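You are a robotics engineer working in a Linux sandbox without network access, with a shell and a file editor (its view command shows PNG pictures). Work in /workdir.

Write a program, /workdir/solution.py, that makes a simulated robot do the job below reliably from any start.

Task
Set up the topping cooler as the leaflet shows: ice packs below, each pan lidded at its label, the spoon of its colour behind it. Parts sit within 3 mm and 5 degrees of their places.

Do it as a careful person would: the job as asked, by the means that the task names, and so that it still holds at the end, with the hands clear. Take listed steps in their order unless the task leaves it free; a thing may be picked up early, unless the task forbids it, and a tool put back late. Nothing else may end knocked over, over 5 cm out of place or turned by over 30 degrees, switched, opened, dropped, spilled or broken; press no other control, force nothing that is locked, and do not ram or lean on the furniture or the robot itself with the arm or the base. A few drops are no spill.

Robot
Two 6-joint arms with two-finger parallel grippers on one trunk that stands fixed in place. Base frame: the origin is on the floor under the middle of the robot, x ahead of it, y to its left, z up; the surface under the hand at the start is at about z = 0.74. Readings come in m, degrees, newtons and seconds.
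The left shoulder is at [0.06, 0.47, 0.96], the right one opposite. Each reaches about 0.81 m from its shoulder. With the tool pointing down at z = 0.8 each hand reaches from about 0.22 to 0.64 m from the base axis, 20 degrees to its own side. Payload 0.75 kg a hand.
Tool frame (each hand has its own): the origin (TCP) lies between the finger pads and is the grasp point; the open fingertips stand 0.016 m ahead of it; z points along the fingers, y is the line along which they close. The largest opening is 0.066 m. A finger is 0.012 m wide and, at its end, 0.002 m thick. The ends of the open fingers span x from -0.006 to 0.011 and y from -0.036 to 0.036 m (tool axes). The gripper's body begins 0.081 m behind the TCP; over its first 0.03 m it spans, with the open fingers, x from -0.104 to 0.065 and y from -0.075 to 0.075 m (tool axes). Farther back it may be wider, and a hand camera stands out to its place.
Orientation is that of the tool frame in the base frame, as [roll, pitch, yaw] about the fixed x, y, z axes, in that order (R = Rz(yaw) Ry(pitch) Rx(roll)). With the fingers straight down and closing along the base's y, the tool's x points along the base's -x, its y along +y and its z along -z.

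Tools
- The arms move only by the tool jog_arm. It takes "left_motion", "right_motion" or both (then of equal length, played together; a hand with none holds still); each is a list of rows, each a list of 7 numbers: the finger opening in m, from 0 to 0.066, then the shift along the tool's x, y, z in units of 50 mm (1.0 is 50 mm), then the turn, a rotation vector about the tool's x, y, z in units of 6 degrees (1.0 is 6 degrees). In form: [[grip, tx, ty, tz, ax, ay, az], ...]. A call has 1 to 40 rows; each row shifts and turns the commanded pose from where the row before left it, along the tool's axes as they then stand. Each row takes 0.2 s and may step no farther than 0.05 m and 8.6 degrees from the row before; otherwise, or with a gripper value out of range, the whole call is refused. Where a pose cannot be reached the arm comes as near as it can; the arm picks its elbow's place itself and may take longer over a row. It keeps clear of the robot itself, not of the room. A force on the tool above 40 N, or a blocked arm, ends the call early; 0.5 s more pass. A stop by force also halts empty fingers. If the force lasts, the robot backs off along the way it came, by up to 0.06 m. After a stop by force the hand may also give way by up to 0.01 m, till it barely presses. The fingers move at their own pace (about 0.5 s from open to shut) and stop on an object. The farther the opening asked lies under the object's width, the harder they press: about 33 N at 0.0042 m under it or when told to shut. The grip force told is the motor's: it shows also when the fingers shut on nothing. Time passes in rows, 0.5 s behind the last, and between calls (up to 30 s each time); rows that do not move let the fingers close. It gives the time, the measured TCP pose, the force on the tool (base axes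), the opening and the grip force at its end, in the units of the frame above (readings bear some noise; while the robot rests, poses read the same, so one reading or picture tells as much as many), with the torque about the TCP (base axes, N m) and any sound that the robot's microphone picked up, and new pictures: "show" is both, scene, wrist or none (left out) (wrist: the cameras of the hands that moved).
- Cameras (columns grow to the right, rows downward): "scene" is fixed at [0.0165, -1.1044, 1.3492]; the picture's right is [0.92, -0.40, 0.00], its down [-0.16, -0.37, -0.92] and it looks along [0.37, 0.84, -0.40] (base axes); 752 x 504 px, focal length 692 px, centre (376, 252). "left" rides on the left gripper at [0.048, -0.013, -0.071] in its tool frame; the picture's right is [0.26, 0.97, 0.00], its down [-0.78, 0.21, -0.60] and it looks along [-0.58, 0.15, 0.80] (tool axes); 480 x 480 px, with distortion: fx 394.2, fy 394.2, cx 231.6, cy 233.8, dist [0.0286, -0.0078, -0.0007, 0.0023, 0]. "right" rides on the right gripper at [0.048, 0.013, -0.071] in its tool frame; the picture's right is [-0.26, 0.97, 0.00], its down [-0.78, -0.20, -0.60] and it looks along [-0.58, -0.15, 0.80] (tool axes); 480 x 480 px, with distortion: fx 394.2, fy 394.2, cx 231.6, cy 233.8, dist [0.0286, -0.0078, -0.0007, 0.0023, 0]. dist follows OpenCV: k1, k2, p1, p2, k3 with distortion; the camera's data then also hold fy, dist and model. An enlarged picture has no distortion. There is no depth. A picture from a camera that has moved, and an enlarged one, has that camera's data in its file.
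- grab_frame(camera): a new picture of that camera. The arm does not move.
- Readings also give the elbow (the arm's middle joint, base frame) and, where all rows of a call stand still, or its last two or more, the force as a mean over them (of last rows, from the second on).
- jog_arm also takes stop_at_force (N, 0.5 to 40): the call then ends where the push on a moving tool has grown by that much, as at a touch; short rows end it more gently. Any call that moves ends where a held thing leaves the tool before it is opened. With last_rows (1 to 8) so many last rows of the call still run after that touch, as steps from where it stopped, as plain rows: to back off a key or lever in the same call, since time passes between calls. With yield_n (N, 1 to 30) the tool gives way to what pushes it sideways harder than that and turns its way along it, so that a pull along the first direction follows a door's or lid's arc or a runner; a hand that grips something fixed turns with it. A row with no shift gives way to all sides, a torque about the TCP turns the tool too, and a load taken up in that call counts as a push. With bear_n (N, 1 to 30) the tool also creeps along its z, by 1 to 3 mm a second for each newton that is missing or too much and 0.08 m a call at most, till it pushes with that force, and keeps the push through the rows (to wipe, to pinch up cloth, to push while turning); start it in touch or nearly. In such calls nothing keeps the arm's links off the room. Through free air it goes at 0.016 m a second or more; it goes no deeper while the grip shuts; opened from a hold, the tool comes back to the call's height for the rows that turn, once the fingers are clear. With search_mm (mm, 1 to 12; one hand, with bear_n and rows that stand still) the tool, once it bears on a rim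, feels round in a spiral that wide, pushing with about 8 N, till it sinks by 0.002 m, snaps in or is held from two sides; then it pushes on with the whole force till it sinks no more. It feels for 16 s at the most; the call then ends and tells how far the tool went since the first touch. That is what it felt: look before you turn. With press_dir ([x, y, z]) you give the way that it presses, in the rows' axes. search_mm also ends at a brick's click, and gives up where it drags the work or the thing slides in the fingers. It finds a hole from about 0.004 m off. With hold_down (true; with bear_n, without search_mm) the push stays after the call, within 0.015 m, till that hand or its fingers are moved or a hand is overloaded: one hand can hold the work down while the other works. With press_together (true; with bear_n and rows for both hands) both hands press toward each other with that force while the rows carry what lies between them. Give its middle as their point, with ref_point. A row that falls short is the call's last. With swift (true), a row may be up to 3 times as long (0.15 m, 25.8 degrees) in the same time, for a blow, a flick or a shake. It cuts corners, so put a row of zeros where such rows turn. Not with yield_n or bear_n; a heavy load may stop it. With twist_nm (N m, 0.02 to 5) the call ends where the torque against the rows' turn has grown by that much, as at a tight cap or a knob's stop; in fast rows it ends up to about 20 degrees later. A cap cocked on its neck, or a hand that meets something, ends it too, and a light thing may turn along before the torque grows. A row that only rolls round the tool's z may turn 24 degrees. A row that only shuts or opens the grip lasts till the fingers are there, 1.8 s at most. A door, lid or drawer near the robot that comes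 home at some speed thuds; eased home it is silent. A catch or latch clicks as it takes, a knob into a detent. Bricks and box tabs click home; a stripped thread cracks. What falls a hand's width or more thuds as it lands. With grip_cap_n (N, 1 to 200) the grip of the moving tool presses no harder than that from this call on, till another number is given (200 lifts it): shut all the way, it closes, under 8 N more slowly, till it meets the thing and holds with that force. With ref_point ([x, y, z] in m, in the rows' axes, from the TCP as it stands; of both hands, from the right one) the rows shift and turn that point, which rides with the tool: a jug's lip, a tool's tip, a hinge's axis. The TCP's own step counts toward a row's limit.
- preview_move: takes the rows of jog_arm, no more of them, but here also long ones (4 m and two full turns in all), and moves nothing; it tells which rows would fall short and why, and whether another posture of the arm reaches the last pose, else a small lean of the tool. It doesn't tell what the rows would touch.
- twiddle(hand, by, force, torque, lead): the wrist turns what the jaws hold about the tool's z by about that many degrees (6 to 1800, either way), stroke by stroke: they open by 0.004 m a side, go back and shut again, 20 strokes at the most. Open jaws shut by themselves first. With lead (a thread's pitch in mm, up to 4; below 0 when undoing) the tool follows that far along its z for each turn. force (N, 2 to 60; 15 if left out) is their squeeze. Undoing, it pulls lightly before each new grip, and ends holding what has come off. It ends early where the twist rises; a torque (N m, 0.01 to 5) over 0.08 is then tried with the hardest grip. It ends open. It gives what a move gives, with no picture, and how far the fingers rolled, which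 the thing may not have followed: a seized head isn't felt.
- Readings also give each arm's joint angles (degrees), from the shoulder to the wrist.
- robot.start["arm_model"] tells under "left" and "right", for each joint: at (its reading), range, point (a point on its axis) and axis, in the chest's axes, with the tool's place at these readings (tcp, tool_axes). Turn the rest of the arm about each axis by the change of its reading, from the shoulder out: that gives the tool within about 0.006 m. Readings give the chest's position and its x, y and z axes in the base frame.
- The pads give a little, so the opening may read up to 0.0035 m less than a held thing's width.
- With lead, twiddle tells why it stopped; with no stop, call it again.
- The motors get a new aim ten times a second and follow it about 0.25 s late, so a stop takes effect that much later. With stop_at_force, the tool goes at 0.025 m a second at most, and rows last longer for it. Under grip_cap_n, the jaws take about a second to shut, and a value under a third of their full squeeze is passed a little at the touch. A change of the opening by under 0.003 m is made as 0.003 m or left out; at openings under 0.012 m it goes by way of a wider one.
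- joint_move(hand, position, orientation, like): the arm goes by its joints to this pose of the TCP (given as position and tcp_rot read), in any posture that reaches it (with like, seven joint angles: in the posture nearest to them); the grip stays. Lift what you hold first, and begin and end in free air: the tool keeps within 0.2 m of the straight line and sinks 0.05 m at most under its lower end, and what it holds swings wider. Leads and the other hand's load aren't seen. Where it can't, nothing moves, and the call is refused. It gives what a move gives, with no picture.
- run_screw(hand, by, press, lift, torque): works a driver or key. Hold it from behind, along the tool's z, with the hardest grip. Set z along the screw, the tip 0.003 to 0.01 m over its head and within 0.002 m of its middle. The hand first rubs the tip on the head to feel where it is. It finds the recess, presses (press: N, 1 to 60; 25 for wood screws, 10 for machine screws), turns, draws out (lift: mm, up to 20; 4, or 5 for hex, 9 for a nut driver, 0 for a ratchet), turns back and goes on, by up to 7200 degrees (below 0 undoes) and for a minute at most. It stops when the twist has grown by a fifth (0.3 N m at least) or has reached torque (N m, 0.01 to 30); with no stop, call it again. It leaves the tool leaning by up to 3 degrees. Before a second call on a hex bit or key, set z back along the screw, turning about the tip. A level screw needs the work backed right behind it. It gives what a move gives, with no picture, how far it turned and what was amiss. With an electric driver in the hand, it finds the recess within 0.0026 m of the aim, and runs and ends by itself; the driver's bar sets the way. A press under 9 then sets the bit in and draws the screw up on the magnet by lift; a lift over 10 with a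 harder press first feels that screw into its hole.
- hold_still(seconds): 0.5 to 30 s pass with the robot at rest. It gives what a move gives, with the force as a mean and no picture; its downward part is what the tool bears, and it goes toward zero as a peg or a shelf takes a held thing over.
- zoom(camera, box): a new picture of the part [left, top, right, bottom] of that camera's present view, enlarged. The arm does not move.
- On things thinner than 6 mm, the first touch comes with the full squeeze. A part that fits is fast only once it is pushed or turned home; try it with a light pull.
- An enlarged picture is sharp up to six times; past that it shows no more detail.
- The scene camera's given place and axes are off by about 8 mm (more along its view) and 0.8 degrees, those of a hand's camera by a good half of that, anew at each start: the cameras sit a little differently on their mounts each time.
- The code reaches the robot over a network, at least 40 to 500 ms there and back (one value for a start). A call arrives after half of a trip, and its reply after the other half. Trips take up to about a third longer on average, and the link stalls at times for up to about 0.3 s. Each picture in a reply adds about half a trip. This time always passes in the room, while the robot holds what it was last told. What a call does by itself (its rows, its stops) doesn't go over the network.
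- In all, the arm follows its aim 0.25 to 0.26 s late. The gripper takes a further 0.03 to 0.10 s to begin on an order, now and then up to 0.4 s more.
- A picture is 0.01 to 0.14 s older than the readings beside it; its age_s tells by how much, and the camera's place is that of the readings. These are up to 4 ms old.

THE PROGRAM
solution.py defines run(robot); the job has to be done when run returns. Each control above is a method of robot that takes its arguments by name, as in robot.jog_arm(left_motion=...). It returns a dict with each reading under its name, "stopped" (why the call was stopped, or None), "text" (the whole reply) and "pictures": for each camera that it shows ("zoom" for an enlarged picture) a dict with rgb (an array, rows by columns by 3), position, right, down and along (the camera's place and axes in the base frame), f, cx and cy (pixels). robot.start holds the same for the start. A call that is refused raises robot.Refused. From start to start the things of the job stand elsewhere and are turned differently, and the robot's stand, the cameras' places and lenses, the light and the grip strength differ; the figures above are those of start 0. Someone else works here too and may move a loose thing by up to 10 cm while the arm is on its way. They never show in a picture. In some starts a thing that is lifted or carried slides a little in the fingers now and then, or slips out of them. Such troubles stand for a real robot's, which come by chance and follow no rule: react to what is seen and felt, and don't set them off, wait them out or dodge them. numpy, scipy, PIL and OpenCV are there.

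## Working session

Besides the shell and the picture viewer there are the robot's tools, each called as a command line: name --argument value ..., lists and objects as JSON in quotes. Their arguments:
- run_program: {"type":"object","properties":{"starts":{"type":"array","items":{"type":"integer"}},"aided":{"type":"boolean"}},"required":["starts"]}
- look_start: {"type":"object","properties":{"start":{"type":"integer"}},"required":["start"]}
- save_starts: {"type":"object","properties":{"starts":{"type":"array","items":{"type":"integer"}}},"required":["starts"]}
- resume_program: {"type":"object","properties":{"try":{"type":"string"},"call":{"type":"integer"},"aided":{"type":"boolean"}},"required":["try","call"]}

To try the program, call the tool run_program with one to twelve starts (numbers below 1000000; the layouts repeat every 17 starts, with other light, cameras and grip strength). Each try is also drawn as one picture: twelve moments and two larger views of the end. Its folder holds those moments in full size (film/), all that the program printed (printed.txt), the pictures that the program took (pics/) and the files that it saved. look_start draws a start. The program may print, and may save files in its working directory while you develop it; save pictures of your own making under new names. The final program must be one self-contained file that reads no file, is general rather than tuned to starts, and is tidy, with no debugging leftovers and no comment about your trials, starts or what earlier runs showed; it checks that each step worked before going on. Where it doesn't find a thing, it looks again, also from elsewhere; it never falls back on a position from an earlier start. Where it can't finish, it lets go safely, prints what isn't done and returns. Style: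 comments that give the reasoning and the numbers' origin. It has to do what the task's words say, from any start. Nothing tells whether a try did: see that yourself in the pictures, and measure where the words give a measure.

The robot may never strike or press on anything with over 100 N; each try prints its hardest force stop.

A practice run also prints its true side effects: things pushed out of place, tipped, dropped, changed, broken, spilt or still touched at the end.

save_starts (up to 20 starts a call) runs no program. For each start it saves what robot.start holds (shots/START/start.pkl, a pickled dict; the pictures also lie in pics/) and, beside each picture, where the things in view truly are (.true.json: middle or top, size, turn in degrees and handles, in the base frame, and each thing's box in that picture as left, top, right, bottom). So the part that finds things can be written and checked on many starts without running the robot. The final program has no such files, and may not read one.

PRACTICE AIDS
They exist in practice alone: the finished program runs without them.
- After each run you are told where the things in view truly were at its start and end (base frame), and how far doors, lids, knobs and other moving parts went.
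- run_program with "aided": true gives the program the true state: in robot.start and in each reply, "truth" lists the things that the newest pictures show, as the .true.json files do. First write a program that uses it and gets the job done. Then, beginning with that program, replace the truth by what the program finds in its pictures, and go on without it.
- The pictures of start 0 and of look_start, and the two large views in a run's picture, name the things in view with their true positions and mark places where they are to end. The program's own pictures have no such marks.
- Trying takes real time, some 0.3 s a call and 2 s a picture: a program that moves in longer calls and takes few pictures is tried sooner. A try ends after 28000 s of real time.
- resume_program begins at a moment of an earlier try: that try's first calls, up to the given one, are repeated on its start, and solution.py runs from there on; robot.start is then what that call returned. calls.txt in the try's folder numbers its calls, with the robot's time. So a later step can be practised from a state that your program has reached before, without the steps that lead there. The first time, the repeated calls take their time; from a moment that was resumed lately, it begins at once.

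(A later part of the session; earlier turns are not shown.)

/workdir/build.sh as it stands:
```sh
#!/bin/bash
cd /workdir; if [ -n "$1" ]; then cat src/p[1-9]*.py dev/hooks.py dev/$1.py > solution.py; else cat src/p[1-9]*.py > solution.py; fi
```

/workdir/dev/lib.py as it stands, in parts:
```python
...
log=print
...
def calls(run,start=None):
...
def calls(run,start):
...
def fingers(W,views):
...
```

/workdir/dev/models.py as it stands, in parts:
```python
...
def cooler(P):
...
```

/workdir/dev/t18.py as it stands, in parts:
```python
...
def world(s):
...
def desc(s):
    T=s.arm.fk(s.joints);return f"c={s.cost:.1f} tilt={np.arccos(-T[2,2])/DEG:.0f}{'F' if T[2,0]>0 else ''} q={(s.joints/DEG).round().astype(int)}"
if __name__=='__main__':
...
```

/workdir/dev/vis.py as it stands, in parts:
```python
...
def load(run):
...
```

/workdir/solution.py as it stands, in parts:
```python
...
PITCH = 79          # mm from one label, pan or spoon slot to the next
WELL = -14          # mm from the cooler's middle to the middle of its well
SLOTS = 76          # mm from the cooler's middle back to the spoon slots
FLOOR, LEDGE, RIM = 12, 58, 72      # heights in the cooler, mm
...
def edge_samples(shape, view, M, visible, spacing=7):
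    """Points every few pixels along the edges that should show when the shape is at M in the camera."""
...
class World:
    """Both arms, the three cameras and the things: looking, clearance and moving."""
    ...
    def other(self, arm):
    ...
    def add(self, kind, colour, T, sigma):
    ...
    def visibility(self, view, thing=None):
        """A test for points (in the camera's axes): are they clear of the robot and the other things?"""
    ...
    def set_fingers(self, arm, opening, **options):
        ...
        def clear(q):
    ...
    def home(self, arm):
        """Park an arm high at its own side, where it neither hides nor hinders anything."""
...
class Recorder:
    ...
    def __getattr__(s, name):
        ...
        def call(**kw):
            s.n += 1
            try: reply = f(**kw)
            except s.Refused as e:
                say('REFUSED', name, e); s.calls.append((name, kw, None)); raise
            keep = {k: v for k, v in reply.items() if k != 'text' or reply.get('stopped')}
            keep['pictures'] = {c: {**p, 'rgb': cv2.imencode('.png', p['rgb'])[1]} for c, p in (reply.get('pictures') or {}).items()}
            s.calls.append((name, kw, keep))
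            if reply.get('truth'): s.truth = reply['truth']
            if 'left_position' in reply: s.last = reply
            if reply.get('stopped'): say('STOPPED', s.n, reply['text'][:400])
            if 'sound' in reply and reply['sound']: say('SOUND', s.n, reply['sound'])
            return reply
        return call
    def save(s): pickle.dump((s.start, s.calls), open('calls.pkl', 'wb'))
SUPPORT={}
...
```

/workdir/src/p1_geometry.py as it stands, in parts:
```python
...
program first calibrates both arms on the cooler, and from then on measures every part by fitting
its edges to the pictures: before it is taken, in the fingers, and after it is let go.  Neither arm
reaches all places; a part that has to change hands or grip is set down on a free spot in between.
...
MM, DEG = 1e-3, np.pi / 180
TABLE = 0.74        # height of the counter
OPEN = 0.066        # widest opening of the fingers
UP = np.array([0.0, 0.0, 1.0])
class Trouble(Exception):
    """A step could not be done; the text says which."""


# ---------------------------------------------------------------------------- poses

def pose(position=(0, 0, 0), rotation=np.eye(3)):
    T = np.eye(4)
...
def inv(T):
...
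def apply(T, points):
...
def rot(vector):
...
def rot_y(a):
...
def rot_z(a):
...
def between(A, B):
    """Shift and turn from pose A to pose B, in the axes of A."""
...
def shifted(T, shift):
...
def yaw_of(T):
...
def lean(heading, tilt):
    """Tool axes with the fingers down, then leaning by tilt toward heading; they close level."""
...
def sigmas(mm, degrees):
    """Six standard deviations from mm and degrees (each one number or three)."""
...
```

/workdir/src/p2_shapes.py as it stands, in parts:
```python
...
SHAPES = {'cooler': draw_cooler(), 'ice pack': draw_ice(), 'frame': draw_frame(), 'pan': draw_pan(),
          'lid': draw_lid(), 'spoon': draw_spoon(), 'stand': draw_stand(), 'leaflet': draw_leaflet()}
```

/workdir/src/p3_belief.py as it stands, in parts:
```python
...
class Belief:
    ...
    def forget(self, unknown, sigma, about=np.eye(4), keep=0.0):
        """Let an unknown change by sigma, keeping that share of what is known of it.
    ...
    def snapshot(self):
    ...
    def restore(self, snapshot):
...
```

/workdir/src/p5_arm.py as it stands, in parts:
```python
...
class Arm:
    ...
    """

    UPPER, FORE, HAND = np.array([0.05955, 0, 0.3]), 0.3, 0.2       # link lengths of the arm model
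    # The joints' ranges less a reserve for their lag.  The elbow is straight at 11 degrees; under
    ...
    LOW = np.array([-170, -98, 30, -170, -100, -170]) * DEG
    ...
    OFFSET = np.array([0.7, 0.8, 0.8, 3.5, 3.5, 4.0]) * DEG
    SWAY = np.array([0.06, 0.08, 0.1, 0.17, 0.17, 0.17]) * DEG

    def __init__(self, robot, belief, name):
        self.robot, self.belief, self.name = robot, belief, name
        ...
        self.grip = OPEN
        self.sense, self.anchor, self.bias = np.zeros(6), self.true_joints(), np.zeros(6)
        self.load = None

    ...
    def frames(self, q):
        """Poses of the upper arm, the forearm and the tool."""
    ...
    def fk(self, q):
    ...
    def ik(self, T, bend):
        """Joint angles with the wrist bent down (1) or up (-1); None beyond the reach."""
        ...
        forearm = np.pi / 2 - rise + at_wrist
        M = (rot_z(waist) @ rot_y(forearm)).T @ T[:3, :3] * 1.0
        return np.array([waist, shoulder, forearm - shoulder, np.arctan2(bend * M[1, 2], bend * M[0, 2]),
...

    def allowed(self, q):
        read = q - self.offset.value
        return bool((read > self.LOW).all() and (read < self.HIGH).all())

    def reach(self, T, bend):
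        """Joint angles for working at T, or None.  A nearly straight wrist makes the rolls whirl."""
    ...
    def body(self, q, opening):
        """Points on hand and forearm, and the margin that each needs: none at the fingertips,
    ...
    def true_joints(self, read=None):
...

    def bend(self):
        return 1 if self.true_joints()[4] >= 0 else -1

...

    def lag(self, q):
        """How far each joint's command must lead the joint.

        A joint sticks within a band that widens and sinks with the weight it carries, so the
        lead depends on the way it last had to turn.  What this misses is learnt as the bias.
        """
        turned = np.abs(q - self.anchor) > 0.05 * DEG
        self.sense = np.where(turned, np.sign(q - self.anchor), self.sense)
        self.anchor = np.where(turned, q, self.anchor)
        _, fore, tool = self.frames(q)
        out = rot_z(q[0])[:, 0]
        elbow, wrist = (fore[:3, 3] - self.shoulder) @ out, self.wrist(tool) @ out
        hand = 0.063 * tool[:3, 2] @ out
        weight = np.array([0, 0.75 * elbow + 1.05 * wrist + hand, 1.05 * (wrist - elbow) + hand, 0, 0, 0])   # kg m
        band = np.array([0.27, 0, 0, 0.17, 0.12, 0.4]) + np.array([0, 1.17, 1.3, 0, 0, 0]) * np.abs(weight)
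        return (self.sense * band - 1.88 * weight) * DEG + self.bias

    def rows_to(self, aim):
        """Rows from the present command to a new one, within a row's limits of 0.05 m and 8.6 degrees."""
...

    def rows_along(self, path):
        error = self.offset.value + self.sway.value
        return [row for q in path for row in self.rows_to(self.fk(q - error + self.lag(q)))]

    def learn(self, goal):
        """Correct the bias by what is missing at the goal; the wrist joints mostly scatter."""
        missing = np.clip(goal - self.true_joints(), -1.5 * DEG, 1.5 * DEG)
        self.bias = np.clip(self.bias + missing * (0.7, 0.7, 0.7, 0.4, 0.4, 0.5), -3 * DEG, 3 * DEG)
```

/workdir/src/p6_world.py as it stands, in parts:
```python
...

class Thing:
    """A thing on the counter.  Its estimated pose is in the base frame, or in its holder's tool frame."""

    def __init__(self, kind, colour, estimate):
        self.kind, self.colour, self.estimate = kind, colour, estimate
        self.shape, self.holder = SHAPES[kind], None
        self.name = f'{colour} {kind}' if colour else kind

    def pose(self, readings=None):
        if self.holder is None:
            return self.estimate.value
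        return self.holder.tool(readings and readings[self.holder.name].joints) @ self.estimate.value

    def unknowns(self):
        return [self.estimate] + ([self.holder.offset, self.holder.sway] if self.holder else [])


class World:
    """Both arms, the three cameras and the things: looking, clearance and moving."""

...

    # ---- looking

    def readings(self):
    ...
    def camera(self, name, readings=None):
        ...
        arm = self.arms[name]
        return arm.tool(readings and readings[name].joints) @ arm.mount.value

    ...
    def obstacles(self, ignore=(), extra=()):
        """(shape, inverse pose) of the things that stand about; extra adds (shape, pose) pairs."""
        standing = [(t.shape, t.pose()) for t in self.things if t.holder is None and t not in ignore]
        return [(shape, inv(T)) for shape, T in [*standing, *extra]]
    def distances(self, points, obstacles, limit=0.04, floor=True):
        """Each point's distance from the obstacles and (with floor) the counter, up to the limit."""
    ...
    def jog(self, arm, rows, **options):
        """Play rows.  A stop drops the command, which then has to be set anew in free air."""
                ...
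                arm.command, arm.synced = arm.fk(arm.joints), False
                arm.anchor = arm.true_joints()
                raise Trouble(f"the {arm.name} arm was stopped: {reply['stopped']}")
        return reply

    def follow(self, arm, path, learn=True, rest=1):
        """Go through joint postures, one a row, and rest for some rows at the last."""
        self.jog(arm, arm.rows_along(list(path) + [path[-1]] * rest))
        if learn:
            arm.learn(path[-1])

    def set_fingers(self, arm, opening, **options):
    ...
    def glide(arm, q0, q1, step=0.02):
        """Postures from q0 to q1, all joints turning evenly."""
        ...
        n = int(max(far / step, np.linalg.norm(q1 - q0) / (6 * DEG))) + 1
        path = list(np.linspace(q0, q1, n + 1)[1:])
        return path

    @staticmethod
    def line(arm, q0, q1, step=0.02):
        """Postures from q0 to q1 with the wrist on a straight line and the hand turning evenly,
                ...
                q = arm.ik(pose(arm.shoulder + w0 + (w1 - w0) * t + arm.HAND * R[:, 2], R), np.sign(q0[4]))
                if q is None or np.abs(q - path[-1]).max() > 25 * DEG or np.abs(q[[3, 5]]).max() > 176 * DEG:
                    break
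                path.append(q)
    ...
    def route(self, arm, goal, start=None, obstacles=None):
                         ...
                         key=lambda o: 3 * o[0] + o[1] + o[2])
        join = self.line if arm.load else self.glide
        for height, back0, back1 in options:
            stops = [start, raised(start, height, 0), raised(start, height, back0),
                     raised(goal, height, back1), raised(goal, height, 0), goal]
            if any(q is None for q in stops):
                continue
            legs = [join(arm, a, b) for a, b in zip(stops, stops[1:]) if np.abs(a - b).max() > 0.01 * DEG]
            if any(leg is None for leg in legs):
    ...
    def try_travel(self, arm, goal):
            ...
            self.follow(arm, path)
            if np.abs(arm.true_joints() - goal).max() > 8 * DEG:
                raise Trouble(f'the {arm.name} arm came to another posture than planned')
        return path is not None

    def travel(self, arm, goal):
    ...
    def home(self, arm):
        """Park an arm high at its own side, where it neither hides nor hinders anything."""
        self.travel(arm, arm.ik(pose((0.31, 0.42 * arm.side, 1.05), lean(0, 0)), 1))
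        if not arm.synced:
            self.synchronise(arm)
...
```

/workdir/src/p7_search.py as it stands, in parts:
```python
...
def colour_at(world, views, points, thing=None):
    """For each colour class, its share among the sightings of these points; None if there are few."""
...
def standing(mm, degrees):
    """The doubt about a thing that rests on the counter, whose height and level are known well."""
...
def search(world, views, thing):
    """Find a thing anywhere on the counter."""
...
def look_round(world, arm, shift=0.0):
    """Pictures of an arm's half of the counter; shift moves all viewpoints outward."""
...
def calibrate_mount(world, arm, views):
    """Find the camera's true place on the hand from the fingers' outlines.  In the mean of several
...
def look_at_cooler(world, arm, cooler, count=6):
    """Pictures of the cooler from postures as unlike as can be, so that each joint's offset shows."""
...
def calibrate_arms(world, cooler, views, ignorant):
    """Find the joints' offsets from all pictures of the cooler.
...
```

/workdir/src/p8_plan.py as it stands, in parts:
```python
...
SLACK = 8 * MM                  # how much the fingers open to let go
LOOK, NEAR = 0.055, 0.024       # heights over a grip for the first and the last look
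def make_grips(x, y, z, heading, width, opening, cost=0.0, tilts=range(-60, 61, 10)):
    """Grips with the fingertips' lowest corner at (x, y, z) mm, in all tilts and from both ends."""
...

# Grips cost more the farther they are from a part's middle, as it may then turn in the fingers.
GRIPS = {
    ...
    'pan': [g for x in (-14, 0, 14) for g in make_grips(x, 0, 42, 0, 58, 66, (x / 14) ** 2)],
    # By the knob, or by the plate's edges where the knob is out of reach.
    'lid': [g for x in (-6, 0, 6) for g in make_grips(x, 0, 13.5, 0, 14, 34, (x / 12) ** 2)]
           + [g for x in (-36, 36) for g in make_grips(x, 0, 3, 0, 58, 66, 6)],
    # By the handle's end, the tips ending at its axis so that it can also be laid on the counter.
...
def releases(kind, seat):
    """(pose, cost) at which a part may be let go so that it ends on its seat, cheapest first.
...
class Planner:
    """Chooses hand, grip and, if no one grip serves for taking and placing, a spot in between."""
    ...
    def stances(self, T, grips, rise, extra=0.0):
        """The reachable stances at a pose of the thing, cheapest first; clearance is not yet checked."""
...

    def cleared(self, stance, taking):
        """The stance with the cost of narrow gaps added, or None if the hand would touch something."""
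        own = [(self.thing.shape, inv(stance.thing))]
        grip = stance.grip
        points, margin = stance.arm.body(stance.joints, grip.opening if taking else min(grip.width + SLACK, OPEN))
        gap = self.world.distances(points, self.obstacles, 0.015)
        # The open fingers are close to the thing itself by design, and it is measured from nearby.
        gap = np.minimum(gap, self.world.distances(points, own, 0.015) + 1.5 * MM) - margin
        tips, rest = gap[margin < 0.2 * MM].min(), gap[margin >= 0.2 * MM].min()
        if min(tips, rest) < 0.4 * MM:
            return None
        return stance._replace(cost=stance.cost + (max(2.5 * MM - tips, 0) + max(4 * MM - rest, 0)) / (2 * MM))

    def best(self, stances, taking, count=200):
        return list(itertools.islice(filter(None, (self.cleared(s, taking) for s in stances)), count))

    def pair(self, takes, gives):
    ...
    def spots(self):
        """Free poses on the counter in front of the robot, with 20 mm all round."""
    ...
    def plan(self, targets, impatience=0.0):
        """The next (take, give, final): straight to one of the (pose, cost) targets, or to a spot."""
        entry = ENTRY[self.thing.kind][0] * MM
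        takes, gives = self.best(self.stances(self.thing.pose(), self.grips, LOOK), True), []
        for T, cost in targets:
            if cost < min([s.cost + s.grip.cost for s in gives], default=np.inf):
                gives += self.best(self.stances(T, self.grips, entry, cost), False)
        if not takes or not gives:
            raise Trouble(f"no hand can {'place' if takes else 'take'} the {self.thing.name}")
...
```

```bash
cd /workdir && cp -r src /tmp/src_v1 && python - <<'EOF'
import re
def sub(f,a,b):
    s=open(f).read(); assert s.count(a)==1,(f,a,s.count(a)); open(f,'w').write(s.replace(a,b))
f='src/p5_arm.py'
sub(f,"""    SWAY = np.array([0.06, 0.08, 0.1, 0.17, 0.17, 0.17]) * DEG
""","""    SWAY = np.array([0.06, 0.08, 0.1, 0.17, 0.17, 0.17]) * DEG
    FINE = np.array([0.03, 0.04, 0.06, 0.1, 0.1, 0.15]) * DEG       # worth 0.3 mm at the part
""")
sub(f,"""        self.sense, self.anchor, self.bias = np.zeros(6), self.true_joints(), np.zeros(6)
""","""        self.sense, self.bias, self.play = np.zeros((3, 6))
""")
sub(f,"""    def bend(self):""","""    def pose(self, readings=None):
        return self.tool(readings and readings[self.name].joints)

    def unknowns(self):
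        return [self.offset, self.sway]

    def bend(self):""")
s=open(f).read()
a=s.index("    def lag(self, q):");b=s.index("    def rows_to(self")
s=s[:a]+'''    def lag(self, q):
        """How far each joint's command must lead the joint.

        A joint sticks within a band that widens and sinks with the weight it carries, so the
        lead depends on the way it turns.  What this misses is learnt as bias and play.
        """
        _, fore, tool = self.frames(q)
        out = rot_z(q[0])[:, 0]
        elbow, wrist = (fore[:3, 3] - self.shoulder) @ out, self.wrist(tool) @ out
        hand = 0.063 * tool[:3, 2] @ out
        weight = np.array([0, 0.75 * elbow + 1.05 * wrist + hand, 1.05 * (wrist - elbow) + hand, 0, 0, 0])   # kg m
        band = np.array([0.27, 0, 0, 0.17, 0.12, 0.4]) + np.array([0, 1.17, 1.3, 0, 0, 0]) * np.abs(weight)
        return self.sense * (band * DEG + self.play) - 1.88 * weight * DEG + self.bias

'''+s[b:]
a=s.index("    def rows_along(self")
s=s[:a]+'''    def rows_along(self, path):
        error, turning_point, rows = self.offset.value + self.sway.value, self.true_joints(), []
        for q in path:
            turned = np.abs(q - turning_point) > self.FINE
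            self.sense = np.where(turned, np.sign(q - turning_point), self.sense)
            turning_point = np.where(turned, q, turning_point)
            rows += self.rows_to(self.fk(q - error + self.lag(q)))
        return rows

    def learn(self, goal, one_sided):
        """Correct the lead by what is missing at the goal: after a long way for both senses of
        turning, close to the goal only for the present one, lest the corrections swing to and fro."""
        missing = np.clip(goal - self.true_joints(), -1.5 * DEG, 1.5 * DEG)
        if one_sided:
            missing *= 0.45 * (np.abs(missing) > self.FINE)
            self.play = np.clip(self.play + missing * self.sense, -0.6 * DEG, 0.6 * DEG)
        else:
            missing *= (0.7, 0.7, 0.7, 0.4, 0.4, 0.5)       # the wrist joints mostly scatter
            self.play *= 0.8
        self.bias = np.clip(self.bias + missing, -3 * DEG, 3 * DEG)


'''
s=s.replace("M = (rot_z(waist) @ rot_y(forearm)).T @ T[:3, :3] * 1.0","M = (rot_z(waist) @ rot_y(forearm)).T @ T[:3, :3]")
open(f,'w').write(s)

f='src/p6_world.py'
s=open(f).read()
a=s.index("class Thing:");b=s.index("class World:")
s=s[:a]+'''class Thing:
    """A thing whose pose is estimated relative to its holder: an arm, another thing, or none."""

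    def __init__(self, kind, colour, estimate):
        self.kind, self.colour, self.estimate = kind, colour, estimate
        self.shape, self.holder = SHAPES[kind], None
        self.name = f'{colour} {kind}' if colour else kind

    def pose(self, readings=None):
        return self.holder.pose(readings) @ self.estimate.value if self.holder else self.estimate.value

    def unknowns(self):
        return [self.estimate] + (self.holder.unknowns() if self.holder else [])

    def in_hand(self):
        return isinstance(self.holder, Arm)


'''+s[b:]
open(f,'w').write(s)
sub(f,"""    # ---- looking
""","""    def hand_over(self, thing, holder, doubt, T=None):
        \"\"\"Give a thing, where it is or at T, to a new holder.\"\"\"
        T = thing.pose() if T is None else T
        if thing.in_hand():
            thing.holder.load = None
        thing.holder, thing.estimate.value = holder, inv(holder.pose()) @ T if holder else T
        if thing.in_hand():
            holder.load = thing
        self.belief.forget(thing.estimate, doubt)

    # ---- looking
""")
sub(f,"return arm.tool(readings and readings[name].joints) @ arm.mount.value","return arm.pose(readings) @ arm.mount.value")
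sub(f,"if t.holder is None and t not in ignore]","if not t.in_hand() and t not in ignore]")
sub(f,"""                arm.anchor = arm.true_joints()
""","")
sub(f,'''    def follow(self, arm, path, learn=True, rest=1):
        """Go through joint postures, one a row, and rest for some rows at the last."""
        self.jog(arm, arm.rows_along(list(path) + [path[-1]] * rest))
        if learn:
            arm.learn(path[-1])
''','''    def follow(self, arm, path):
        """Go through joint postures, one a row, and rest for a row at the last."""
        self.jog(arm, arm.rows_along([*path, path[-1]]))

    def slide(self, arm, T, step=0.01):
        """Move the tool straight to a pose close by."""
        q = arm.ik(T, arm.bend())
        path = None if q is None else self.line(arm, arm.true_joints(), q, step)
        if path is None:
            raise Trouble(f'the {arm.name} arm is at the end of its reach')
        self.follow(arm, path)
        return q

    def settle(self, arm, T, tolerance):
        """Slide to a pose in free air, and correct till fingertips and load are that close to it."""
        points = np.array([[0, -0.03, 0.016], [0, 0.03, 0.016]])
        if arm.load:
            points = apply(arm.load.estimate.value, arm.load.shape.corners)
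        for _ in range(7):
            q = self.slide(arm, T)
            miss = np.linalg.norm((apply(arm.tool(), points) - apply(T, points)) * (1, 1, 0.6), axis=1).max()
            log('      settle', round(miss / MM, 1), ((q - arm.true_joints()) / DEG).round(2), arm.sense.astype(int))
            if miss < tolerance:
                break
            arm.learn(q, one_sided=True)
        return miss

    def relax(self, arm):
        """Put each command in the middle of its joint's band: the arm stays, and presses on nothing."""
        arm.sense = np.zeros(6)
        self.follow(arm, [arm.true_joints()])
''')
sub(f,"""        path = list(np.linspace(q0, q1, n + 1)[1:])
        return path
""","""        return list(np.linspace(q0, q1, n + 1)[1:])
""")
sub(f,"""                if q is None or np.abs(q - path[-1]).max() > 25 * DEG or np.abs(q[[3, 5]]).max() > 176 * DEG:
""","""                if q is None or np.abs(q - path[-1]).max() > 25 * DEG or not arm.allowed(q, 3 * DEG):
""")
sub(f,"""        join = self.line if arm.load else self.glide
""","""
        def join(a, b):
            path = self.line(arm, a, b) if arm.load else None
            return path if path or (arm.load and arm.load.kind == 'pan') else self.glide(arm, a, b)

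""")
sub(f,"legs = [join(arm, a, b) for","legs = [join(a, b) for")
sub(f,"if any(q is None for q in stops):","if any(q is None or not arm.allowed(q, 3 * DEG) for q in stops[1:-1]):")
sub(f,"""            if np.abs(arm.true_joints() - goal).max() > 8 * DEG:
                raise Trouble(f'the {arm.name} arm came to another posture than planned')
""","""            log('      travel', arm.name, len(path), (goal / DEG).round(), ((goal - arm.true_joints()) / DEG).round(2))
            if np.abs(arm.true_joints() - goal).max() > 8 * DEG:
                raise Trouble(f'the {arm.name} arm came to another posture than planned')
            arm.learn(goal, one_sided=False)
""")
sub(f,"""        self.travel(arm, arm.ik(pose((0.31, 0.42 * arm.side, 1.05), lean(0, 0)), 1))
""","""        parked = arm.ik(pose((0.3, 0.44 * arm.side, 1.15), lean(0, 10 * DEG)), 1)
        if np.abs(parked - arm.true_joints()).max() > 10 * DEG:
            self.travel(arm, parked)
""")
f='src/p5_arm.py'
sub(f,"""    def allowed(self, q):
        read = q - self.offset.value
        return bool((read > self.LOW).all() and (read < self.HIGH).all())
""","""    def allowed(self, q, excess=0.0):
        read = q - self.offset.value
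        return bool((read > self.LOW - excess).all() and (read < self.HIGH + excess).all())
""")

f='src/p8_plan.py'
sub(f,"""           + [g for x in (-36, 36) for g in make_grips(x, 0, 3, 0, 58, 66, 6)],""","""           + make_grips(0, 0, 13.5, 90, 32, 50, 1.5),""")
sub(f,"    # By the knob, or by the plate's edges where the knob is out of reach.\n","    # By the knob's sides or ends.\n")
sub(f,"""# Grips cost more the farther""",'''def askew(grip):
    """A grip turned or rolled about the fingertips: the last resort, as the part then shifts in it."""
    tip, level = apply(grip.tool, (0, 0, 16 * MM)), np.cross(grip.tool[:3, 1], UP)
    for roll, yaw in itertools.product((0, 8, -8), (0, 12, -12, 24, -24)):
        turn = pose(tip + UP * abs(roll) * DEG * grip.opening / 2, rot_z(yaw * DEG) @ rot(level * roll * DEG))
        yield grip._replace(tool=turn @ pose(-tip) @ grip.tool, cost=grip.cost + abs(roll) / 3 + abs(yaw) / 6)


# Grips cost more the farther''')
s=open(f).read()
a=s.index("    def cleared(self");b=s.index("    def best(self")
s=s[:a]+'''    def cleared(self, stance, taking):
        """The stance with the cost of narrow gaps added, or None if the hand would touch something."""
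        grip = stance.grip
        points, margin = stance.arm.body(stance.joints, grip.opening if taking else min(grip.width + SLACK, OPEN))
        gap = self.world.distances(points, self.obstacles, 0.015)
        if self.thing.in_hand():
            gap += 2 * MM       # the margins were for the errors of taking, which are known by now
        else:                   # the open fingers are close to the thing itself by design
            gap = np.minimum(gap, self.world.distances(points, [(self.thing.shape, inv(stance.thing))]) + 1.5 * MM)
        gap -= margin
        tips, rest = gap[margin < 0.2 * MM].min(), gap[margin >= 0.2 * MM].min()
        if min(tips, rest) < 0.4 * MM:
            return None
        return stance._replace(cost=stance.cost + (max(2.5 * MM - tips, 0) + max(4 * MM - rest, 0)) / (2 * MM))

'''+s[b:]
s=s.replace('''        takes, gives = self.best(self.stances(self.thing.pose(), self.grips, LOOK), True), []
''','''        takes, gives = self.best(self.stances(self.thing.pose(), self.grips, LOOK), True), []
        if not takes:
            grips = [(arm, turned) for arm, grip in self.grips for turned in askew(grip)]
            takes = self.best(self.stances(self.thing.pose(), grips, LOOK), True)
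''')
s=s.rstrip('\n')+'''

    def revise(self, grip, targets, rise):
        """Stances, best first, to put the thing at one of the targets as it truly lies in the fingers."""
        arm = self.thing.holder
        held = [(arm, grip._replace(tool=inv(self.thing.estimate.value)))]
        found = [s for T, cost in targets for s in self.best(self.stances(T, held, rise, cost), False)]
        return sorted(found, key=lambda s: s.cost + np.abs(s.joints - arm.true_joints()).max() / 4)


'''
open(f,'w').write(s)
EOF
cd dev && (python t18.py 4 12 > o1.txt & python t18.py 13 > o2.txt; wait); grep -h "^lid\|FAIL\|==" o1.txt o2.txt
```

```text
== layout 4 [0.544 0.12 ]
lid         right g=2.0 c=0.8 tilt=40F q=[  39   63   51  -32   33 -131] -> [0.3 0. ] c=0.7 tilt=40F q=[ 77  43  94 -61  42 -68] 1.8s
lid         left  g=0.0 c=0.3 tilt=10F q=[-67  46  76  11  54 107] -> seat+0/0 c=0.3 tilt=10F q=[-32  37  74   6  61 145] 1.0s
lid         right g=0.0 c=0.4 tilt=30F q=[  32   57   60  -22   39 -137] -> [0.3 0. ] c=0.4 tilt=30F q=[ 75  45  84 -39  50 -80] 0.6s
lid         left  g=0.0 c=0.3 tilt=10F q=[-67  46  76  11  54 107] -> seat+0/0 c=0.3 tilt=10F q=[-39  47  55   7  70 139] 0.9s
lid         right g=0.2 c=2.8 tilt=50F q=[ 9 53 78 85 19 79] -> seat+0/0 c=2.7 tilt=50F q=[  60   64   36  -50   60 -102] 0.4s
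== layout 12 [0.544 0.12 ]
lid         right g=2.2 c=1.3 tilt=30F q=[  41   66   41  -20   49 -139] -> [0.3 0. ] c=0.9 tilt=30F q=[ 74  64  44 -25  89 -54] 1.1s
lid         left  g=0.0 c=0.4 tilt=0 q=[-63  49  69   0  62  -3] -> seat+0/0 c=0.4 tilt=0F q=[-30  45  59   0  76 -30] 0.7s
lid         right g=0.0 c=0.5 tilt=30F q=[  35   61   51  -28   50 -120] -> [0.3 0. ] c=0.4 tilt=30F q=[ 75  45  84 -39  50 -80] 0.4s
lid         left  g=0.0 c=0.3 tilt=10F q=[-67  46  76  11  54 107] -> seat+0/0 c=0.3 tilt=10F q=[-39  47  55   7  70 139] 0.6s
lid         right g=4.2 c=1.1 tilt=40F q=[  21   66   45  -29   36 -134] -> [0.3 0. ] c=0.7 tilt=40F q=[ 76  40 101 -71  32 -68] 0.7s
lid         left  g=0.0 c=0.4 tilt=30F q=[-75  45  84  39  50  80] -> seat+0/0 c=0.5 tilt=30F q=[-50  50  54  27  58 119] 0.7s
== layout 13 [0.544 0.07 ]
lid         right g=0.0 c=0.4 tilt=30F q=[  34   58   57  -16   37 -150] -> [0.3 0. ] c=0.4 tilt=30F q=[ 75  45  84 -39  50 -80] 0.9s
lid         left  g=0.0 c=0.3 tilt=10F q=[-67  46  76  11  54 107] -> seat+0/0 c=0.3 tilt=10F q=[-37  43  63   7  66 141] 0.8s
lid         right g=0.0 c=0.3 tilt=20F q=[  26   57   56  -11   49 -148] -> [0.3 0. ] c=0.3 tilt=20F q=[ 71  45  81 -25  50 -94] 0.4s
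lid         left  g=0.0 c=0.3 tilt=20F q=[-71  45  81  25  50  94] -> seat+0/0 c=0.4 tilt=20F q=[-45  50  52  16  65 130] 0.9s
lid         right g=1.5 c=0.8 tilt=40F q=[  3  51  77  50  25 109] -> seat+0/0 c=0.9 tilt=40F q=[ 34  54  50  39  57 108] 0.4s
```

```bash
cd /workdir && cat > src/p9a_hands.py <<'EOF'
# ---------------------------------------------------------------------------- taking and placing

# How a part may lie off its grip, along and about the tool's axes: the flat pads square it up, but
# it can swing about the line between them.
GRIPPED = sigmas(np.array([1.5, 1, 1.5]), np.array([1.2, 3, 1.2]))
PRESS = 5 * MM      # a command this far under a seat presses with about 1.5 N


def measure(world, view, thing, doubt):
    """Measure a thing afresh, granting it that doubt (about the TCP if it is held, else in level
    axes).  False, with nothing changed, if it does not show there."""
    before = world.belief.snapshot()
    about = inv(thing.estimate.value) if thing.in_hand() else pose(rotation=thing.pose()[:3, :3].T)
    world.belief.forget(thing.estimate, doubt, about, keep=1)
    old = thing.estimate.value
    fit = world.fit(view, thing, learn=True)
    seen = fit is not None and fit.support > SUPPORT[thing.kind]
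    log('    see', view.camera, thing.name, fit and (fit.count, round(fit.support, 2)), (between(old, thing.estimate.value) / sigmas(1, 1)).round(1))
    if not seen:
        world.belief.restore(before)
    return seen


def apart(A, B):
    """Distance and angle between two poses."""
    step = between(A, B)
    return np.linalg.norm(step[:3]), np.linalg.norm(step[3:])


def look_at_part(world, arm, thing, share):
    """Measure a part that is not held, after what it stands in."""
    view = world.picture(arm.name)
    if thing.holder is None:
        return measure(world, view, thing, standing(3, 3) * share)
    measure(world, view, thing.holder, standing(2, 1) * share)
    return measure(world, view, thing, sigmas(1.5, 2) * share)


def take(world, thing, stance):
    """Pick a part up.  False, with the hand over its place, if it is not where the plan had it."""
    arm, grip = stance.arm, stance.grip

    def over(height):
        return shifted(thing.pose() @ grip.tool, UP * height)

    world.home(world.other(arm))
    world.set_fingers(arm, grip.opening)
    world.travel(arm, arm.ik(over(LOOK), np.sign(stance.joints[4])))
    if not look_at_part(world, arm, thing, 1):
        raise Lost(f'the {thing.name} is not where it was')
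    distance, angle = apart(stance.thing, thing.pose())
    if distance > 6 * MM or angle > 6 * DEG:
        return False
    world.settle(arm, over(NEAR), 2 * MM)
    if not look_at_part(world, arm, thing, 0.4):
        world.slide(arm, over(LOOK))
        raise Lost(f'the {thing.name} is not where it was')
    world.settle(arm, over(NEAR / 2), 1.5 * MM)
    world.settle(arm, over(0), 1.2 * MM)
    world.relax(arm)
    world.set_fingers(arm, 0)
    log('    gripped', round(arm.opening / MM, 1))
    # The pads give by up to 3.5 mm; a part that is gripped askew reads wider.
    if not grip.width - 6 * MM < arm.opening < (grip.width + grip.opening) / 2:
        let_go(world, arm, grip.opening)
        raise Lost(f'the fingers did not close on the {thing.name}')
    # The fingers have centred the part between them.
    tool = arm.tool()
    centring = tool[:3, 1] * ((tool[:3, 3] - over(0)[:3, 3]) @ tool[:3, 1])
    world.hand_over(thing, arm, sigmas(0.3, 0.3), shifted(thing.pose(), centring))
    lift = LOOK if stance.thing[2, 3] < TABLE + 8 * MM else max(LOOK, ENTRY[thing.kind][0] * MM)
    world.slide(arm, shifted(tool, UP * lift))
    measure(world, world.picture(arm.name), thing, GRIPPED)
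    log('    in hand', (between(grip.tool, inv(thing.estimate.value)) / sigmas(1, 1)).round(1))
    return True


def let_go(world, arm, opening):
    """Open the fingers without pressing on anything, and rise clear."""
    world.relax(arm)
    world.set_fingers(arm, opening)
    start = arm.tool()
    world.slide(arm, shifted(start, UP * NEAR), 6 * MM)
    world.slide(arm, shifted(start, UP * LOOK))


def look_at_seat(world, thing, cooler, share):
    """Measure a held part together with the cooler, so that the arm's errors cancel.  The part
    hides much from the hand's camera, so the scene camera helps."""
    for camera in (thing.holder.name, 'scene'):
        view = world.picture(camera, *((thing.pose()[:3, 3], 0.24) if camera == 'scene' else ()))
        measure(world, view, thing, GRIPPED * share * (camera != 'scene'))
        for landmark in [cooler] + [t for t in world.things if t.holder is cooler]:
            measure(world, view, landmark, np.zeros(6))


def put(world, thing, stance, cooler):
    """Set a held part down: in the cooler, or with None on the counter."""
    arm = thing.holder
    local = inv(cooler.pose()) @ stance.thing if cooler else None

    def goal():
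        return cooler.pose() @ local if cooler else stance.thing

    def over(height):
        return shifted(goal(), UP * height) @ inv(thing.estimate.value)

    high, low = np.array(ENTRY[thing.kind] if cooler else (30, 8)) * MM
    world.travel(arm, arm.ik(over(high), np.sign(stance.joints[4])))
    if cooler:
        look_at_seat(world, thing, cooler, 0.6)
        world.settle(arm, over((high + low) / 2), 2 * MM)
        world.settle(arm, over(low), 1.5 * MM)
        look_at_seat(world, thing, cooler, 0.2)
        world.settle(arm, over(low), 0.8 * MM)
    else:
        measure(world, world.picture(arm.name), thing, GRIPPED * 0.6)
        world.settle(arm, over(low), 2 * MM)
    world.slide(arm, over(-PRESS), 6 * MM)
    log('    pressed', (between(goal(), thing.pose()) / sigmas(1, 1)).round(1))
    if cooler:
        look_at_seat(world, thing, cooler, 0.6)
        log('    pressed', (between(goal(), thing.pose()) / sigmas(1, 1)).round(1))
    world.hand_over(thing, cooler, sigmas(0.5, 0.5))
    let_go(world, arm, stance.grip.width + SLACK)


EOF
cat > src/p9b_job.py <<'EOF'
# ---------------------------------------------------------------------------- the job

def match_colours(shares):
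    """The order of the three colours that suits three sightings best; None if one is unclear."""
    if None in shares:
        return None
    order = max(itertools.permutations(COLOURS), key=lambda o: sum(s[c] for s, c in zip(shares, o)))
    return order if all(s[c] > 0.3 for s, c in zip(shares, order)) else None


class Job:
    def __init__(self, robot):
        self.world = World(robot)
        self.cooler, self.views, self.steps = None, [], []

    # ---- getting to know the counter

    def look_again(self, attempt):
        """New pictures of the whole counter, from other places with each attempt."""
        self.views = []
        for arm in self.world.arms.values():
            self.world.home(self.world.other(arm))
            self.views += look_round(self.world, arm, (0, 0.06, -0.05)[attempt % 3])
            self.world.home(arm)

    def insist(self, what, find):
        """The result of find() on the pictures at hand, or else on new ones."""
        for attempt in (1, 2, None):
            found = find()
            if found:
                return found
            if attempt is None:
                raise Trouble(f'{what} cannot be found')
            self.look_again(attempt)

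    def discover(self, kind, colour=None):
        thing = self.world.add(kind, colour, np.eye(4), sigmas(1, 1))
        self.insist(f'the {thing.name}', lambda: search(self.world, self.views, thing))
        return thing

    def survey(self):
        world = self.world
        self.look_again(0)
        for arm in world.arms.values():
            calibrate_mount(world, arm, [v for v in self.views if v.camera == arm.name])
        self.cooler = cooler = world.add('cooler', None, np.eye(4), sigmas(1, 1))
        ignorant = world.belief.snapshot()
        # Till the arms are calibrated, their pictures disagree by centimetres.
        self.insist('the cooler', lambda: any(search(world, [v for v in self.views if v.camera == name], cooler)
                                              for name in world.arms))
        close = []
        for arm in world.arms.values():
            close += look_at_cooler(world, arm, cooler)
            world.home(arm)
        calibrate_arms(world, cooler, self.views + close, ignorant)
        for width in (0.7, 0.3):
            measure(world, world.picture('scene', cooler.pose()[:3, 3], width), cooler, np.zeros(6))

        self.discover('leaflet')
        frame = self.discover('frame')
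        pans = {colour: self.discover('pan', colour) for colour in COLOURS}
        ice = [self.discover('ice pack') for _ in range(2)]
        stand = self.discover('stand')
        lids = [self.discover('lid') for _ in range(3)]
        spoons = self.find_spoons(stand)
        world.ceiling = TABLE

        # The coloured bands lie 12 mm over and under a label's middle.
        places = (-PITCH, 0, PITCH)
        bands = [np.array([(-90.7, y + k, z) for k in range(-28, 29, 7) for z in (33, 57)]) * MM for y in places]
        labels = self.insist("the labels' colours", lambda: match_colours(
            [colour_at(world, self.views + close, apply(cooler.pose(), band)) for band in bands]))
        log('labels', labels)

        def seat(x, y, z, yaw=0):
            return pose(np.array([x, y, z]) * MM, rot_z(yaw * DEG))

        def nearest_first(things):
            return sorted(things, key=lambda t: t.pose()[0, 3])

        self.steps = ([(t, seat(WELL, y, FLOOR, 90)) for t, y in zip(nearest_first(ice), (-58, 58))]
                      + [(frame, seat(WELL, 0, LEDGE, 90))]
                      + [(pans[c], seat(WELL, y, LEDGE - 22)) for c, y in zip(labels, places)]
                      + [(t, seat(WELL, y, LEDGE + 32)) for t, y in zip(nearest_first(lids), places)]
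                      + [(spoons[c], seat(SLOTS, y, FLOOR)) for c, y in zip(labels, places)])

    def find_spoons(self, stand):
        """The spoons stand in the three slots of their stand, 5 mm up, and lean back by 5 degrees."""
        world = self.world
        yaw = yaw_of(stand.pose())
        if np.cos(yaw) < 0:     # the stand looks the same from both sides; the spoons face the robot
            world.hand_over(stand, None, standing(1, 0.5), stand.pose() @ HALF_TURN)
        slots = [stand.pose() @ pose(np.array([x - 1.7, 0, 5]) * MM, rot_y(5 * DEG)) for x in (-45, 0, 45)]
        handle = np.array([(0, y, z) for y in (-2, 0, 2) for z in range(60, 125, 6)]) * MM
        colours = self.insist("the spoons' colours", lambda: match_colours(
            [colour_at(world, self.views, apply(T, handle)) for T in slots]))
        log('spoons', colours)
        spoons = {colour: world.add('spoon', colour, T, sigmas(1, 1)) for colour, T in zip(colours, slots)}
        for spoon in spoons.values():
            world.hand_over(spoon, stand, sigmas(1, 1.5))
        return spoons

    # ---- one part

    def find_again(self, thing):
        world = self.world
        views = [world.picture(name) for name in world.arms]
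        target = thing.holder if thing.holder and thing.holder.kind == 'stand' else thing
        if target is thing:
            world.hand_over(thing, None, sigmas(1, 1))
        if not search(world, views, target):
            self.look_again(0)
            self.insist(f'the {target.name}', lambda: search(world, self.views, target))

    def error(self, thing, seat):
        """How far a part is from its seat."""
        return min((apart(self.cooler.pose() @ seat @ turn, thing.pose()) for turn in (np.eye(4), HALF_TURN)),
                   key=lambda e: e[1])

    def leg(self, thing, seat, impatience):
        """Take a part and put it on its seat or on a spot on the way there."""
        world = self.world
        grasp, give, final = Planner(world, thing).plan(releases(thing.kind, self.cooler.pose() @ seat), impatience)
        mark(self, thing, grasp, give, final)
        if not take(world, thing, grasp):
            return
        planner, arm = Planner(world, thing), grasp.arm
        stances = []
        if final:
            stances = planner.revise(grasp.grip, releases(thing.kind, self.cooler.pose() @ seat),
                                     ENTRY[thing.kind][0] * MM)
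        else:
            stances = planner.revise(grasp.grip, [(give.thing, 0)], LOOK)
        if not stances:
            final = False
            stances = planner.revise(grasp.grip, [(T, 0) for T in planner.spots()], LOOK)
        if not stances:
            raise Trouble(f'there is no place for the {thing.name}')
        put(world, thing, stances[0], self.cooler if final else None)
        if final:
            for share in (1.5,):
                look_at_part(world, arm, thing, share)
        else:
            world.hand_over(thing, None, standing(1, 1), stances[0].thing)
            look_at_part(world, arm, thing, 1)

    def bring(self, thing, seat):
        for attempt in range(8):
            try:
                self.leg(thing, seat, 3 * attempt)
            except Lost as trouble:
                print(f'{trouble}; looking for it')
                self.find_again(thing)
            distance, angle = self.error(thing, seat)
            log('  off seat', round(distance / MM, 1), round(angle / DEG, 1))
            if thing.holder is self.cooler and distance < 3 * MM and angle < 5 * DEG:
                return
        raise Trouble(f'the {thing.name} could not be seated')

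    def work(self):
        while self.steps:
            self.bring(*self.steps[0])
            self.steps.pop(0)
        for arm in self.world.arms.values():
            self.world.home(arm)


def run(robot):
    job = Job(robot)
    try:
        job.survey()
        job.work()
    except (Trouble, robot.Refused) as trouble:
        print('Not finished:', trouble)
EOF
python - <<'EOF'
f='/workdir/src/p1_geometry.py';s=open(f).read()
s=s.replace('''    """A step could not be done; the text says which."""
''','''    """A step could not be done; the text says which."""


class Lost(Trouble):
    """A part is not where it was thought to be."""
''');open(f,'w').write(s)
EOF
cat > dev/hooks.py <<'EOF'


# ======== development hooks (not part of the final program)
import pickle, time, sys, os, types, traceback
np.set_printoptions(precision=3, suppress=True, linewidth=170)
LOG = open('log.txt', 'w')
def say(*a):
    print(*a, file=LOG, flush=True)
log = say
if __name__ not in sys.modules or getattr(sys.modules[__name__], 'World', None) is not World:
    _m = types.ModuleType(__name__); _m.__dict__.update(globals()); sys.modules[__name__] = _m
class Loader(pickle.Unpickler):
    def find_class(s, module, name):
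        return globals()[name] if name in ('Job','World','Arm','Thing','Belief','Unknown','Shape','View','Reading','Grip','Stance') else super().find_class(module, name)
    def persistent_load(s, key): return s.robot if key == 'robot' else SHAPES[key[6:]] if key.startswith('shape:') else [] if key == 'views' else {}
class Saver(pickle.Pickler):
    def persistent_id(s, o):
        if isinstance(o, Recorder): return 'robot'
        if isinstance(o, Shape): return 'shape:' + [k for k, v in SHAPES.items() if v is o][0]
        if o is s.job.views: return 'views'
        if any(o is a.skins for a in s.job.world.arms.values()): return 'skins'
def save_state(job, name):
    os.makedirs('state', exist_ok=True)
    keep, job.world.scene_picture = job.world.scene_picture, None
    p = Saver(open(f'state/{name}.pkl', 'wb')); p.job = job; p.dump(job); job.world.scene_picture = keep
def mark(job, thing, a, b, final):
    def d(s):
        T = s.arm.fk(s.joints); return f"c={s.cost:.1f} tilt={np.arccos(-T[2,2])/DEG:.0f}{'F' if T[2,0]>0 else ''} q={(s.joints/DEG).round().astype(int)}"
    R = job.world.robot; save_state(job, f'leg{R.n:04d}')
    say(f"LEG call {R.n} t={R.last['time_s']:.0f} {thing.name} {a.arm.name} g={a.grip.cost:.1f} at {a.thing[:3,3]} {d(a)} -> {'seat' if final else 'spot'} {b.thing[:3,3]} {d(b)}")
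def draw(world, view):
    im = np.clip(view.image, 0, 255).astype(np.uint8)
    for t in world.things:
        if t.kind == 'leaflet': continue
        M = inv(world.camera(view.camera, view.readings)) @ t.pose(view.readings)
        for u in edge_samples(t.shape, view, M, world.visibility(view, t), 5).pixel:
            cv2.circle(im, tuple(u.round().astype(int)), 0, (255, 0, 255) if t.in_hand() else (0, 255, 0), -1)
    return im
class Recorder:
    def __init__(s, robot):
        s.r = robot; s.start = robot.start; s.Refused = robot.Refused; s.n = 0; s.calls = []; s.truth = robot.start.get('truth'); s.last = robot.start; s.job = None; s.view = None
    def flush(s):
        if s.view is not None and s.job.world.ceiling == TABLE:
            os.makedirs('ov', exist_ok=True)
            cv2.imwrite(f'ov/{s.n:04d}.png', draw(s.job.world, s.view)[..., ::-1])
        s.view = None
    def __getattr__(s, name):
        f = getattr(s.r, name)
        def call(**kw):
            s.flush(); s.n += 1
            try: reply = f(**kw)
            except s.Refused as e:
                say('REFUSED', s.n, name, e); s.calls.append((name, kw, None)); raise
            keep = {k: v for k, v in reply.items() if k != 'text' or reply.get('stopped')}
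            keep['pictures'] = {c: {**p, 'rgb': cv2.imencode('.png', p['rgb'])[1]} for c, p in (reply.get('pictures') or {}).items()}
            s.calls.append((name, kw, keep))
            if reply.get('truth'): s.truth = reply['truth']
            if 'left_position' in reply: s.last = reply
            if reply.get('stopped'): say('STOPPED', s.n, reply['text'][:300])
            for line in reply['text'].split('\n'):
                if 'sound' in line.lower() or 'heard' in line.lower(): say('SOUND', s.n, line)
            return reply
        return call
    def save(s): s.flush(); pickle.dump((s.start, s.calls), open('calls.pkl', 'wb'))
_picture = World.picture
def picture(self, *a, **k):
    view = _picture(self, *a, **k); R = self.robot
    if isinstance(R, Recorder) and R.job:
        R.view = view
        if self.ceiling == TABLE: save_state(R.job, f'pic{R.n:04d}'); say('   picture', R.n, view.camera)
    return view
World.picture = picture
_print = print
def print(*a, **k):
    if 'file' not in k: say('PRINT', *a)
    _print(*a, **k)
_job_init = Job.__init__
def job_init(self, robot):
    _job_init(self, robot); robot.job = self
Job.__init__ = job_init
plain_run = run
EOF
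cat > dev/e8.py <<'EOF'
def run(robot):
    R = Recorder(robot); t0 = time.time()
    try: plain_run(R)
    except Exception: print(traceback.format_exc())
    finally: R.save(); say('END', R.n, R.last['time_s'], time.time() - t0)
EOF
./build.sh e8 && python -c "import ast;ast.parse(open('solution.py').read())"
```

```text
(no output)
```

run_program --starts '[0]' --aided true

```text
start 0: the program ran to its end; ended at 131 s after 49 calls; force stops 0; side effects: none; picture: runs/012_start0/film.png
truly, at the start (base frame, m): ice pack middle [0.413, 0.289, 0.75], turned -115.0 degrees; ice pack middle [0.524, 0.303, 0.75], turned -101.0 degrees; pan frame middle [0.727, 0.374, 0.746], turned -99.0 degrees; strawberry pan middle [0.412, -0.36, 0.77], turned -116.0 degrees; topping lid middle [0.616, -0.142, 0.753], turned -77.0 degrees; red topping spoon middle [0.543, 0.416, 0.81], turned -86.0 degrees; blueberry pan middle [0.478, -0.114, 0.77], turned -81.0 degrees; topping lid middle [0.631, -0.239, 0.753], turned -89.0 degrees; blue topping spoon middle [0.588, 0.419, 0.81], turned -86.0 degrees; chocolate chip pan middle [0.408, -0.22, 0.77], turned -97.0 degrees; topping lid middle [0.576, -0.335, 0.753], turned -87.0 degrees; brown topping spoon middle [0.498, 0.413, 0.81], turned -86.0 degrees; spoon drying stand middle [0.539, 0.416, 0.765], turned -86.0 degrees; topping cooler middle [0.544, 0.07, 0.776], turned -90.0 degrees
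truly, at the end (base frame, m): ice pack middle [0.413, 0.289, 0.75], turned -115.0 degrees; ice pack middle [0.524, 0.303, 0.75], turned -101.0 degrees; pan frame middle [0.727, 0.374, 0.746], turned -99.0 degrees; strawberry pan middle [0.412, -0.36, 0.77], turned -116.0 degrees; topping lid middle [0.616, -0.142, 0.753], turned -77.0 degrees; red topping spoon middle [0.543, 0.416, 0.81], turned -86.0 degrees; blueberry pan middle [0.478, -0.114, 0.77], turned -81.0 degrees; topping lid middle [0.631, -0.239, 0.753], turned -89.0 degrees; blue topping spoon middle [0.588, 0.419, 0.81], turned -86.0 degrees; chocolate chip pan middle [0.408, -0.22, 0.77], turned -97.0 degrees; topping lid middle [0.576, -0.335, 0.753], turned -87.0 degrees; brown topping spoon middle [0.498, 0.413, 0.81], turned -86.0 degrees
Traceback (most recent call last):
  File "solution.py", line 1939, in run
    try: plain_run(R)
         ~~~~~~~~~^^^
  File "solution.py", line 1853, in run
    job.work()
    ~~~~~~~~^^
  File "solution.py", line 1843, in work
    self.bring(*self.steps[0])
    ~~~~~~~~~~^^^^^^^^^^^^^^^^
  File "solution.py", line 1831, in bring
    self.leg(thing, seat, 3 * attempt)
    ~~~~~~~~^^^^^^^^^^^^^^^^^^^^^^^^^^
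  File "solution.py", line 1805, in leg
    mark(self, thing, grasp, give, final)
    ~~~~^^^^^^^^^^^^^^^^^^^^^^^^^^^^^^^^^
  File "solution.py", line 1884, in mark
    R = job.world.robot; save_state(job, f'leg{R.n:04d}')
                         ~~~~~~~~~~^^^^^^^^^^^^^^^^^^^^^^
  File "solution.py", line 1880, in save_state
    p = Saver(open(f'state/{name}.pkl', 'wb')); p.job = job; p.dump(job); job.world.scene_picture = keep
                                                             ~~~~~~^^^^^
_pickle.PicklingError: Can't pickle <class '<run_path>.Job'>: import of module '<run_path>' failed
```

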